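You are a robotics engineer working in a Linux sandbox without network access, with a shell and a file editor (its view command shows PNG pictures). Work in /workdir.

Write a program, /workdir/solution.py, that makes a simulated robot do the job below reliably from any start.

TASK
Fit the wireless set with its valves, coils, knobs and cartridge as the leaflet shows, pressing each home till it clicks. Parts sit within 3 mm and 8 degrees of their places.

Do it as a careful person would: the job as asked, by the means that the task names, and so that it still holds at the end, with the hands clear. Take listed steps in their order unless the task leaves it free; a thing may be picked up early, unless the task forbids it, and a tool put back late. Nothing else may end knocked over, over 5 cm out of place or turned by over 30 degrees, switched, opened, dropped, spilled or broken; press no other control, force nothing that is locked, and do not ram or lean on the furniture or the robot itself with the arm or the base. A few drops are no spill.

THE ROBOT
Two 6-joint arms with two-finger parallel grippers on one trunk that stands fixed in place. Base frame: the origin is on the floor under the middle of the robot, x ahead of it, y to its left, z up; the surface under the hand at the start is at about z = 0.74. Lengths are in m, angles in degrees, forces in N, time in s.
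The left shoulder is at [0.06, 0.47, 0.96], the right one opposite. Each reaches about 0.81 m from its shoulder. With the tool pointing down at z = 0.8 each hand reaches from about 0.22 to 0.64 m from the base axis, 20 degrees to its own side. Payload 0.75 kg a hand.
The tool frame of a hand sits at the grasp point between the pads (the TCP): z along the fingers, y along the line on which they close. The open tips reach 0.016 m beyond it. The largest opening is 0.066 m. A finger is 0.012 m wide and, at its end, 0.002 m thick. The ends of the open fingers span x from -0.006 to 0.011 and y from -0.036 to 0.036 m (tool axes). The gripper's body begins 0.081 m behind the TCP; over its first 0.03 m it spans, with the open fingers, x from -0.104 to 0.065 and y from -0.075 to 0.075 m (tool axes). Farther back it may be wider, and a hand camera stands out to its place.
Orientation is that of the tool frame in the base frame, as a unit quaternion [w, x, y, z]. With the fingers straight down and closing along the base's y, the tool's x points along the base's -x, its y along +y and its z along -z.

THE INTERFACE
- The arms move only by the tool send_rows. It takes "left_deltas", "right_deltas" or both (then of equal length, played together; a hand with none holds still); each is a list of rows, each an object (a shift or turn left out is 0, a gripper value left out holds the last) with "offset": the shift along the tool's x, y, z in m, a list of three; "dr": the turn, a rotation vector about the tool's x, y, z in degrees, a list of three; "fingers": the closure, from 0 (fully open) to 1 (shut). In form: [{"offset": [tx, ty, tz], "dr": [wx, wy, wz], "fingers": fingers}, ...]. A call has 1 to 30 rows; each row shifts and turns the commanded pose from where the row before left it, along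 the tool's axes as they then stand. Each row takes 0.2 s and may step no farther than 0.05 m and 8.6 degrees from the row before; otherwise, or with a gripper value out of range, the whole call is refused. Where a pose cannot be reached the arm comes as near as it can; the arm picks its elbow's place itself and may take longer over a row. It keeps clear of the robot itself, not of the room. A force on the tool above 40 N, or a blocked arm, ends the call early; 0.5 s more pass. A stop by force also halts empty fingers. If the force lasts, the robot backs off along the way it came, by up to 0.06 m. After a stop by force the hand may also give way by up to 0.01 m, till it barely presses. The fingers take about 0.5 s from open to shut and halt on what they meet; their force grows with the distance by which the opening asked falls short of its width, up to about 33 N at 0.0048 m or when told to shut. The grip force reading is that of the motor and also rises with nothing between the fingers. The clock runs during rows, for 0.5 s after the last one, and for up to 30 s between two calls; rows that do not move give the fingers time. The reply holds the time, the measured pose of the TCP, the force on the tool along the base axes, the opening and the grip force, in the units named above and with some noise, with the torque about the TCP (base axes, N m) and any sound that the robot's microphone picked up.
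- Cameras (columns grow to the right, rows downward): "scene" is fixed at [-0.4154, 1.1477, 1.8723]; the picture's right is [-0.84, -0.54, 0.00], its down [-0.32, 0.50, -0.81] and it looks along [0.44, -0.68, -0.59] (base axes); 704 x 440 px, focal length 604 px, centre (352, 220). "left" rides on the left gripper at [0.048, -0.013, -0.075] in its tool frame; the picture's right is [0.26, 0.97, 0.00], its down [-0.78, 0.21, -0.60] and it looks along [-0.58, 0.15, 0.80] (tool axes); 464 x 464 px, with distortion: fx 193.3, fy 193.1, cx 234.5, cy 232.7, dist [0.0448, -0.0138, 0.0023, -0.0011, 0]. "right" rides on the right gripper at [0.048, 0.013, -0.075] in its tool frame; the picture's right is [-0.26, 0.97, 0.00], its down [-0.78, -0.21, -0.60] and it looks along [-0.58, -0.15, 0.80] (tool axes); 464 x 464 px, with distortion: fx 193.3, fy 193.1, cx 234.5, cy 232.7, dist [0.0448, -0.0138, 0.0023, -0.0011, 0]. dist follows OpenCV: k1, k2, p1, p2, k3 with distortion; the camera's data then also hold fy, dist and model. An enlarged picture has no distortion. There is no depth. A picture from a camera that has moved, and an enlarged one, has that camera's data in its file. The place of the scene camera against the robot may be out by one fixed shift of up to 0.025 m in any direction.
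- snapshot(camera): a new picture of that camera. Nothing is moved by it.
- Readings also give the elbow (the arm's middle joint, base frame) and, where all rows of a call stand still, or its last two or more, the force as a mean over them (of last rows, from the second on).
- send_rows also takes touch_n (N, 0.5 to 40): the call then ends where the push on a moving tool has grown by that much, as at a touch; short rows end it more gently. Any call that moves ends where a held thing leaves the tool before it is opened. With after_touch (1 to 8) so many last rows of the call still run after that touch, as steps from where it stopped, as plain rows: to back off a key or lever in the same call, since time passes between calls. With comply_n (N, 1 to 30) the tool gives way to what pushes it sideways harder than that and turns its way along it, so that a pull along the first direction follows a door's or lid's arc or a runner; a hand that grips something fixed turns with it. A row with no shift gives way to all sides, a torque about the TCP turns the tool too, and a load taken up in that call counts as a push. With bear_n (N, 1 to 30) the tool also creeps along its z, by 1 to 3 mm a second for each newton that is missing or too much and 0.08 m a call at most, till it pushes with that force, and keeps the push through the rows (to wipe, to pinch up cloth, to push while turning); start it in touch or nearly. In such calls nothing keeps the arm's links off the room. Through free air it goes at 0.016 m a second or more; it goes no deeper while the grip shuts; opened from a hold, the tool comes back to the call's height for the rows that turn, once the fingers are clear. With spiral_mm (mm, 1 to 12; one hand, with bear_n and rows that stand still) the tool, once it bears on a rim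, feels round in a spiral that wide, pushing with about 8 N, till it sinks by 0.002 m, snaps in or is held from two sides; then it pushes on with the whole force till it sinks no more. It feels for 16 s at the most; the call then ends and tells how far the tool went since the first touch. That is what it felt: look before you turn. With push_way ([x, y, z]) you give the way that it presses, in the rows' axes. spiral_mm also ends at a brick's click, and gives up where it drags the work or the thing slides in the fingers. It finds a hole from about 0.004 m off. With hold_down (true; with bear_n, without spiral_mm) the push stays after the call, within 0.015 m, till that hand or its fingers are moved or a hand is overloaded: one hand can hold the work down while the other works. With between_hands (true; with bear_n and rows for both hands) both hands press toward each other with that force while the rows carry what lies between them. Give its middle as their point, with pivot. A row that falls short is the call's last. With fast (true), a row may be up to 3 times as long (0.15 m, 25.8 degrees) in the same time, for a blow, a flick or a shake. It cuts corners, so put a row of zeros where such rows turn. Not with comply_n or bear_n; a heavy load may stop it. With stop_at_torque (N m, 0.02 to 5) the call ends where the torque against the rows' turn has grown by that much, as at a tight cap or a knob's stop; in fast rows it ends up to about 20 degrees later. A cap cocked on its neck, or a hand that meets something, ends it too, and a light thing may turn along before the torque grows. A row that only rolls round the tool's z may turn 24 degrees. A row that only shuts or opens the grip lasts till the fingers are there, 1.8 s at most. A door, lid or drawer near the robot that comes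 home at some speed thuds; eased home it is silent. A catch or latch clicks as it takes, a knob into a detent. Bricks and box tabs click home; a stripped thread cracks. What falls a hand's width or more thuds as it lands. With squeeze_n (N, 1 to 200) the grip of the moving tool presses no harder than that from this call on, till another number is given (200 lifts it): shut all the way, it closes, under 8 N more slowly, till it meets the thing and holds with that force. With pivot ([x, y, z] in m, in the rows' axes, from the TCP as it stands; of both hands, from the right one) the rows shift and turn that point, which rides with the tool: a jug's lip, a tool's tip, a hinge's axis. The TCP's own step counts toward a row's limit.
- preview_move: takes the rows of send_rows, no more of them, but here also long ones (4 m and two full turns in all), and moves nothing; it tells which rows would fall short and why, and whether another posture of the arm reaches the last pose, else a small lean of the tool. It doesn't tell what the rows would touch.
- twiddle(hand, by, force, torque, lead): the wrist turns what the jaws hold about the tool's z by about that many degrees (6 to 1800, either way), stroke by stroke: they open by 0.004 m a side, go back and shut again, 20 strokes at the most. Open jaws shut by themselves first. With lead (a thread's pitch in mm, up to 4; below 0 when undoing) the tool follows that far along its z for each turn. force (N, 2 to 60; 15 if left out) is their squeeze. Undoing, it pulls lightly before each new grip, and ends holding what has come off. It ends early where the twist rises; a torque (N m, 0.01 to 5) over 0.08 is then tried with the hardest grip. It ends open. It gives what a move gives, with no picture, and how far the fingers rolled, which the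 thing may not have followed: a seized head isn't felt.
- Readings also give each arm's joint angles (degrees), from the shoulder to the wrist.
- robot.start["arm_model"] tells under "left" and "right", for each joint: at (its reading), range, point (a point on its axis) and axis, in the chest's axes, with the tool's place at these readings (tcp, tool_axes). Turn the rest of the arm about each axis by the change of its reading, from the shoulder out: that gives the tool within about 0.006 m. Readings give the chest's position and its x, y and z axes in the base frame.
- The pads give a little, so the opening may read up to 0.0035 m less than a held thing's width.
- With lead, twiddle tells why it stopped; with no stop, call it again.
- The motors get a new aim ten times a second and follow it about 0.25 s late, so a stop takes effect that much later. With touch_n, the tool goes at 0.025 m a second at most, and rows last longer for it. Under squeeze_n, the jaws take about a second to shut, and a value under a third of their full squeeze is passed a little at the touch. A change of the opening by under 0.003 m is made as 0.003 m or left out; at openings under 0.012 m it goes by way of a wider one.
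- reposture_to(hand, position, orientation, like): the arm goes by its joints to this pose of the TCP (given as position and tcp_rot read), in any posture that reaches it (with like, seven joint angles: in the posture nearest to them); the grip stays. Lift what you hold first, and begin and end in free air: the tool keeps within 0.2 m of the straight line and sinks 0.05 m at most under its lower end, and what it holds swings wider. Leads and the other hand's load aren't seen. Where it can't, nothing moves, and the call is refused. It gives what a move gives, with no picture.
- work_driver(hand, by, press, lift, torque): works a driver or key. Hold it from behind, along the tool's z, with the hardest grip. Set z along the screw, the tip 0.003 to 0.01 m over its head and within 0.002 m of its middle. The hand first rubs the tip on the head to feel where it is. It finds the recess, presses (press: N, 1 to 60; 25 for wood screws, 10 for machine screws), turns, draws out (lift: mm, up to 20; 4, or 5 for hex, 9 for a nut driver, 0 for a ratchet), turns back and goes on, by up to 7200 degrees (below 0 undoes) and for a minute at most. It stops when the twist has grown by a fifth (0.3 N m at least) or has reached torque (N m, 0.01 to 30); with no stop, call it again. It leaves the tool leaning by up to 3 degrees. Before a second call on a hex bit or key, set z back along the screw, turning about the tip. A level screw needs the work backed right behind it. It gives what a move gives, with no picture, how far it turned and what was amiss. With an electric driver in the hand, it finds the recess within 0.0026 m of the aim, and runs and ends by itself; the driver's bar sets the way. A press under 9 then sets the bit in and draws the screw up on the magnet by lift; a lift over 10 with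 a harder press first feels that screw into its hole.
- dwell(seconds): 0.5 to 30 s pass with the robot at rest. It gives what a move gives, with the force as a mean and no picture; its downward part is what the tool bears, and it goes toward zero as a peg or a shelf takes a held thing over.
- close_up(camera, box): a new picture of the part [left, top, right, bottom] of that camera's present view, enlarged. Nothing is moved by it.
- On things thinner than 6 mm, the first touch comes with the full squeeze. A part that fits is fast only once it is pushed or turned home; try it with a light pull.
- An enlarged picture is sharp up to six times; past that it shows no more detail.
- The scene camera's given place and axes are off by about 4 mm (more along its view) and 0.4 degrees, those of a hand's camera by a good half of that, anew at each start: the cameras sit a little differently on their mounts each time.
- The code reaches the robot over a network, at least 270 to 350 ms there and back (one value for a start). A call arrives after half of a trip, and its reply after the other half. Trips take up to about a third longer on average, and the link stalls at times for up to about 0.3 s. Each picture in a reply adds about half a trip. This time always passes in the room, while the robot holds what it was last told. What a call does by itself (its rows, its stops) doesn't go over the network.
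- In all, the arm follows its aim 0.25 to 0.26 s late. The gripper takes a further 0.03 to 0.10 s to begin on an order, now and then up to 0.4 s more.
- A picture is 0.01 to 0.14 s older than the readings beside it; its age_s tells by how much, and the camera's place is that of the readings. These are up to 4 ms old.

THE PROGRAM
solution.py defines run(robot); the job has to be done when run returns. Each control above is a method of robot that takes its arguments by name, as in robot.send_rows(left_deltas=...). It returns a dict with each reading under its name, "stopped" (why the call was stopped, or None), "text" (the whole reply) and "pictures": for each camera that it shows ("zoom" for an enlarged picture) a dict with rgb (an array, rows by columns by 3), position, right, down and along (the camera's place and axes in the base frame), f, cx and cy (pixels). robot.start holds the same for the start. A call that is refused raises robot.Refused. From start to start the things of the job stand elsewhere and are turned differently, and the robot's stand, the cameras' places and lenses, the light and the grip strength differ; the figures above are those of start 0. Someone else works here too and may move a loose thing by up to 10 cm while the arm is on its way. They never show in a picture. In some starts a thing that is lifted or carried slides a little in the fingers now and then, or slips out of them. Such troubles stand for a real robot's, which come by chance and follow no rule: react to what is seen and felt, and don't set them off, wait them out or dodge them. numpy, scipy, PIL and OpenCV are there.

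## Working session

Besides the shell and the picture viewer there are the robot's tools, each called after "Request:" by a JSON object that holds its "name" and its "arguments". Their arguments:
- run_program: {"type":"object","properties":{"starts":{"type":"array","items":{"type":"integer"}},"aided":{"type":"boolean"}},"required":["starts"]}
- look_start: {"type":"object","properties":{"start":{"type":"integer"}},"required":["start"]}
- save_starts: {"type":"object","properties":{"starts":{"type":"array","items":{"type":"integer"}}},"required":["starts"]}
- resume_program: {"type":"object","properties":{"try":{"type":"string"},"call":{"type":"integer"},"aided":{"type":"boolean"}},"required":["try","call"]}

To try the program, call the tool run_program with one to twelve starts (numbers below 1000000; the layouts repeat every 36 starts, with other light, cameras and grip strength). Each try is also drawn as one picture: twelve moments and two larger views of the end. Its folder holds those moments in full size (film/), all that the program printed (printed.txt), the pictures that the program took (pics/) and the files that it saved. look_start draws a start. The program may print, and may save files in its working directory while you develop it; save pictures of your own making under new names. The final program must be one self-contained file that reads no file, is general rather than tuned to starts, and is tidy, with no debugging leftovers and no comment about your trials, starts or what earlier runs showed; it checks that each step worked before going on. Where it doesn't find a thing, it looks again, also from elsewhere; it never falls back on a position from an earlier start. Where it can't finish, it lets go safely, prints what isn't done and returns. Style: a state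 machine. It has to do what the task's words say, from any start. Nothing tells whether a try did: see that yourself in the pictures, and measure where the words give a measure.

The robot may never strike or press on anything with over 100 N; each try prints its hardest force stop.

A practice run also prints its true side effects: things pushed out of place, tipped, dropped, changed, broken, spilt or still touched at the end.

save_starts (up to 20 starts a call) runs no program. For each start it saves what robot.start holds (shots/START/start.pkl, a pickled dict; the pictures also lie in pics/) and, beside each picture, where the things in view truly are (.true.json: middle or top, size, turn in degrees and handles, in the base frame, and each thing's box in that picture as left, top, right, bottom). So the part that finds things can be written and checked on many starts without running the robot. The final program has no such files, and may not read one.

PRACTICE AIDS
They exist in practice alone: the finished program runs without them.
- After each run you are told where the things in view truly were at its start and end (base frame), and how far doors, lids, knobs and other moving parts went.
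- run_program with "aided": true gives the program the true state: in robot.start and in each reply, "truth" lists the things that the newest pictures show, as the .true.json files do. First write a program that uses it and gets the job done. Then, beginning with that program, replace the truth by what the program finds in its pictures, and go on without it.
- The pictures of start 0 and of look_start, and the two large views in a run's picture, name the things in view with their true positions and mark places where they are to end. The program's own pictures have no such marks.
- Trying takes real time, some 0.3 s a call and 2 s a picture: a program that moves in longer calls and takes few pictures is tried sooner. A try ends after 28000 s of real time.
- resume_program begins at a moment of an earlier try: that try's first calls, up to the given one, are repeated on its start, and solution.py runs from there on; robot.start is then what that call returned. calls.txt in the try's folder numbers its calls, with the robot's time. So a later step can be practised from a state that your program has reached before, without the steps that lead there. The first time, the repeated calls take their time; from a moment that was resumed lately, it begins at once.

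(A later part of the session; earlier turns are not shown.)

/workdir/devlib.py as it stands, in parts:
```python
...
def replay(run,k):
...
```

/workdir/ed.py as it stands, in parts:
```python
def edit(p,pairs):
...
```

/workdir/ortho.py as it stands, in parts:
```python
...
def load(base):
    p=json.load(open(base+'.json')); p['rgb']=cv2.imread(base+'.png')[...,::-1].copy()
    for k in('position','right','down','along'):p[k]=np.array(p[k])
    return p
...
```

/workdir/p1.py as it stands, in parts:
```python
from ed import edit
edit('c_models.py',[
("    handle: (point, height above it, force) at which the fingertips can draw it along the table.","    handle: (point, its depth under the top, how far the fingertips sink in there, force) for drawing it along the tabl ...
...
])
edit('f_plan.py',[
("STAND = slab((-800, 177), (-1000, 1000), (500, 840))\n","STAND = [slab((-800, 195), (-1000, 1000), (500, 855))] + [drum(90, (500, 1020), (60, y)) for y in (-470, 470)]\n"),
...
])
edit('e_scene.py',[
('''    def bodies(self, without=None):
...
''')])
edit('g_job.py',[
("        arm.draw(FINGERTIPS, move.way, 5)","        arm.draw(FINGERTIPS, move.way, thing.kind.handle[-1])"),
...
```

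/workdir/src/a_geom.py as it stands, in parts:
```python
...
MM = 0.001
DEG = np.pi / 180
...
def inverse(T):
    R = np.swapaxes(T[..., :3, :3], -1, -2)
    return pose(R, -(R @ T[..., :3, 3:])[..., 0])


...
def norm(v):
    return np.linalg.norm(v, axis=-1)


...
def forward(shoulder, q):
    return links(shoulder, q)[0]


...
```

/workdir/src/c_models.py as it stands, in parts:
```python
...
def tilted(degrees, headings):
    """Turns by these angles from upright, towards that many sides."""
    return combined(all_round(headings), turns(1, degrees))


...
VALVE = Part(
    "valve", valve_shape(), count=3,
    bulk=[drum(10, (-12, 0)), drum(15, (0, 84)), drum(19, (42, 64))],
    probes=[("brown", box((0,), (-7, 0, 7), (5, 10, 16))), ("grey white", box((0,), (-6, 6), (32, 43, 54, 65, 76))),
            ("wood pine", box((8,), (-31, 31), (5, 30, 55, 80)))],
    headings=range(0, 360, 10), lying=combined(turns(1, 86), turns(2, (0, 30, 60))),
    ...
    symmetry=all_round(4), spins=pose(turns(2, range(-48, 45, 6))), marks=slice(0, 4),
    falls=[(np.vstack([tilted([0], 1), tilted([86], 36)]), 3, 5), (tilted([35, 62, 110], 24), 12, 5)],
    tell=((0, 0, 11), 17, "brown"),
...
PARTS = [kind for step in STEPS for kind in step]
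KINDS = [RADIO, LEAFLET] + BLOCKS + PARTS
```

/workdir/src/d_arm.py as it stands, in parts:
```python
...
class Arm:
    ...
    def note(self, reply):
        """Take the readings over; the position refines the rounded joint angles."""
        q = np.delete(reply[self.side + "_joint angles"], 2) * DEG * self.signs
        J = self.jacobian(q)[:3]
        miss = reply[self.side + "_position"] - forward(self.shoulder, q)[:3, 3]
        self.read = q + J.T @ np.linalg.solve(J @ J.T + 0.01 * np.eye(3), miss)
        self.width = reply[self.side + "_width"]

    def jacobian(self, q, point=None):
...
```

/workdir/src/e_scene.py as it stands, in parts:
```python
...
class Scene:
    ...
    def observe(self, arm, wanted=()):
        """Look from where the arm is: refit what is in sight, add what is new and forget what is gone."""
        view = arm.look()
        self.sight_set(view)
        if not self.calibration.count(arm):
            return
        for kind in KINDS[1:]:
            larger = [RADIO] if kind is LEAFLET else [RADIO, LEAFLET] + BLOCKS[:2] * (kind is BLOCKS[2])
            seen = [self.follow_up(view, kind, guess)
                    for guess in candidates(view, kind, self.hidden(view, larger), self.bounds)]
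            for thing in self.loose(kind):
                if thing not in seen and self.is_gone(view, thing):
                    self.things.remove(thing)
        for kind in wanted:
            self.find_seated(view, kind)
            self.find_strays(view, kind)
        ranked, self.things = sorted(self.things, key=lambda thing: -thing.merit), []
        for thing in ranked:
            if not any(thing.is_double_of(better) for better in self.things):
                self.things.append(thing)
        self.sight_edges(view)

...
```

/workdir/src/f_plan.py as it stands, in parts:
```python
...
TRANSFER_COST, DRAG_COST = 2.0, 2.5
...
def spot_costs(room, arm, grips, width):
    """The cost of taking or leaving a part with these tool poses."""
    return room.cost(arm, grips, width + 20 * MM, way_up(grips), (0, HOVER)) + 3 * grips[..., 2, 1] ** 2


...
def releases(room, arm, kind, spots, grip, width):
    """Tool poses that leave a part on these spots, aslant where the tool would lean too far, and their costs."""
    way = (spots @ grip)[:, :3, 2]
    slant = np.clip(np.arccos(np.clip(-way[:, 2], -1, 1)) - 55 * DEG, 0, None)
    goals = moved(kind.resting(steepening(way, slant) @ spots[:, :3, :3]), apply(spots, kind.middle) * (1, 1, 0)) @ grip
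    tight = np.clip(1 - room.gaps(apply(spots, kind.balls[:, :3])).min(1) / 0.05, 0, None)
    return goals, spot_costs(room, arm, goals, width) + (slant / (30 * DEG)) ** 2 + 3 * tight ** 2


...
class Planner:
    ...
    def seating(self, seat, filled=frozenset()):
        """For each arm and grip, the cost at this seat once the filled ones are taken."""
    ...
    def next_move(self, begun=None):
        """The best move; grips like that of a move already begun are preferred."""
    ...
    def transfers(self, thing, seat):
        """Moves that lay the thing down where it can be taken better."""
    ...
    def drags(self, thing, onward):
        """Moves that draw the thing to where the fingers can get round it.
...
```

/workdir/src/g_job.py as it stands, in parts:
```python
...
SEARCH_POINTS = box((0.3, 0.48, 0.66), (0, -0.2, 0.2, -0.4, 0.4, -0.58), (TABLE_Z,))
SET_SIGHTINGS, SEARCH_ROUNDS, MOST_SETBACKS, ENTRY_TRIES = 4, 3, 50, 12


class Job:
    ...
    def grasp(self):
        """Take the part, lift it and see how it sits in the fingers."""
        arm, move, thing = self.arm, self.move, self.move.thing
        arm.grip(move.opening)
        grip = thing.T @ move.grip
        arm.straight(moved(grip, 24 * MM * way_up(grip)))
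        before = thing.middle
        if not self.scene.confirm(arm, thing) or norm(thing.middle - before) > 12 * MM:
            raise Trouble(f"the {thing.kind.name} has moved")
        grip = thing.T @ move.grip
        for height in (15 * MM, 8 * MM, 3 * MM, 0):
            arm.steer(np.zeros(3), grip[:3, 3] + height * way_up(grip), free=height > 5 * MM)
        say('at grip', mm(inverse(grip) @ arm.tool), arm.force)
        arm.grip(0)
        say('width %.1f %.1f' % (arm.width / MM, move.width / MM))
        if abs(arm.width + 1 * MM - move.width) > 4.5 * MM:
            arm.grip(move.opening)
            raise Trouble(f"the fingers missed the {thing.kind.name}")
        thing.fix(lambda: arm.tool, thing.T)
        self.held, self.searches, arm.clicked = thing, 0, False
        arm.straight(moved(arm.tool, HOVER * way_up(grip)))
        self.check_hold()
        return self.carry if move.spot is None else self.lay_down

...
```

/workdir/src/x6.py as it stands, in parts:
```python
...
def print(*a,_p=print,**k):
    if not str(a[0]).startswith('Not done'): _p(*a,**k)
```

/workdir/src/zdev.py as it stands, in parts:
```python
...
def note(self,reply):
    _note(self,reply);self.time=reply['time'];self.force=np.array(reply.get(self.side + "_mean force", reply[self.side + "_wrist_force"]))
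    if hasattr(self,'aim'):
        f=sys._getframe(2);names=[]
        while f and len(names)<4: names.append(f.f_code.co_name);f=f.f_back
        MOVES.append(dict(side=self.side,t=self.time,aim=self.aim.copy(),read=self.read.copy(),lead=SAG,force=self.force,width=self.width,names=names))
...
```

View /workdir/runs/057_start93/film.png

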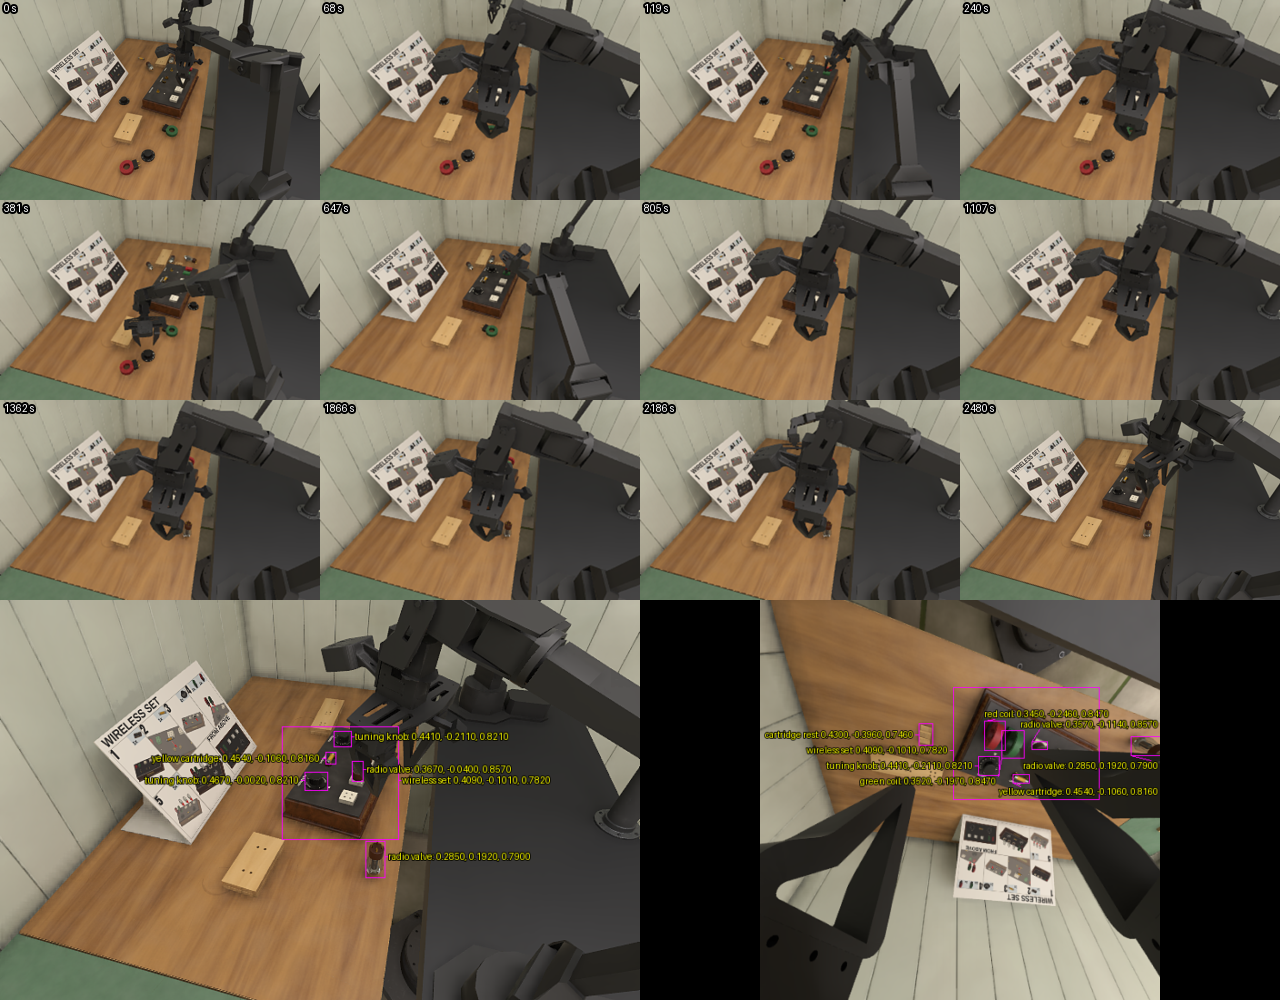

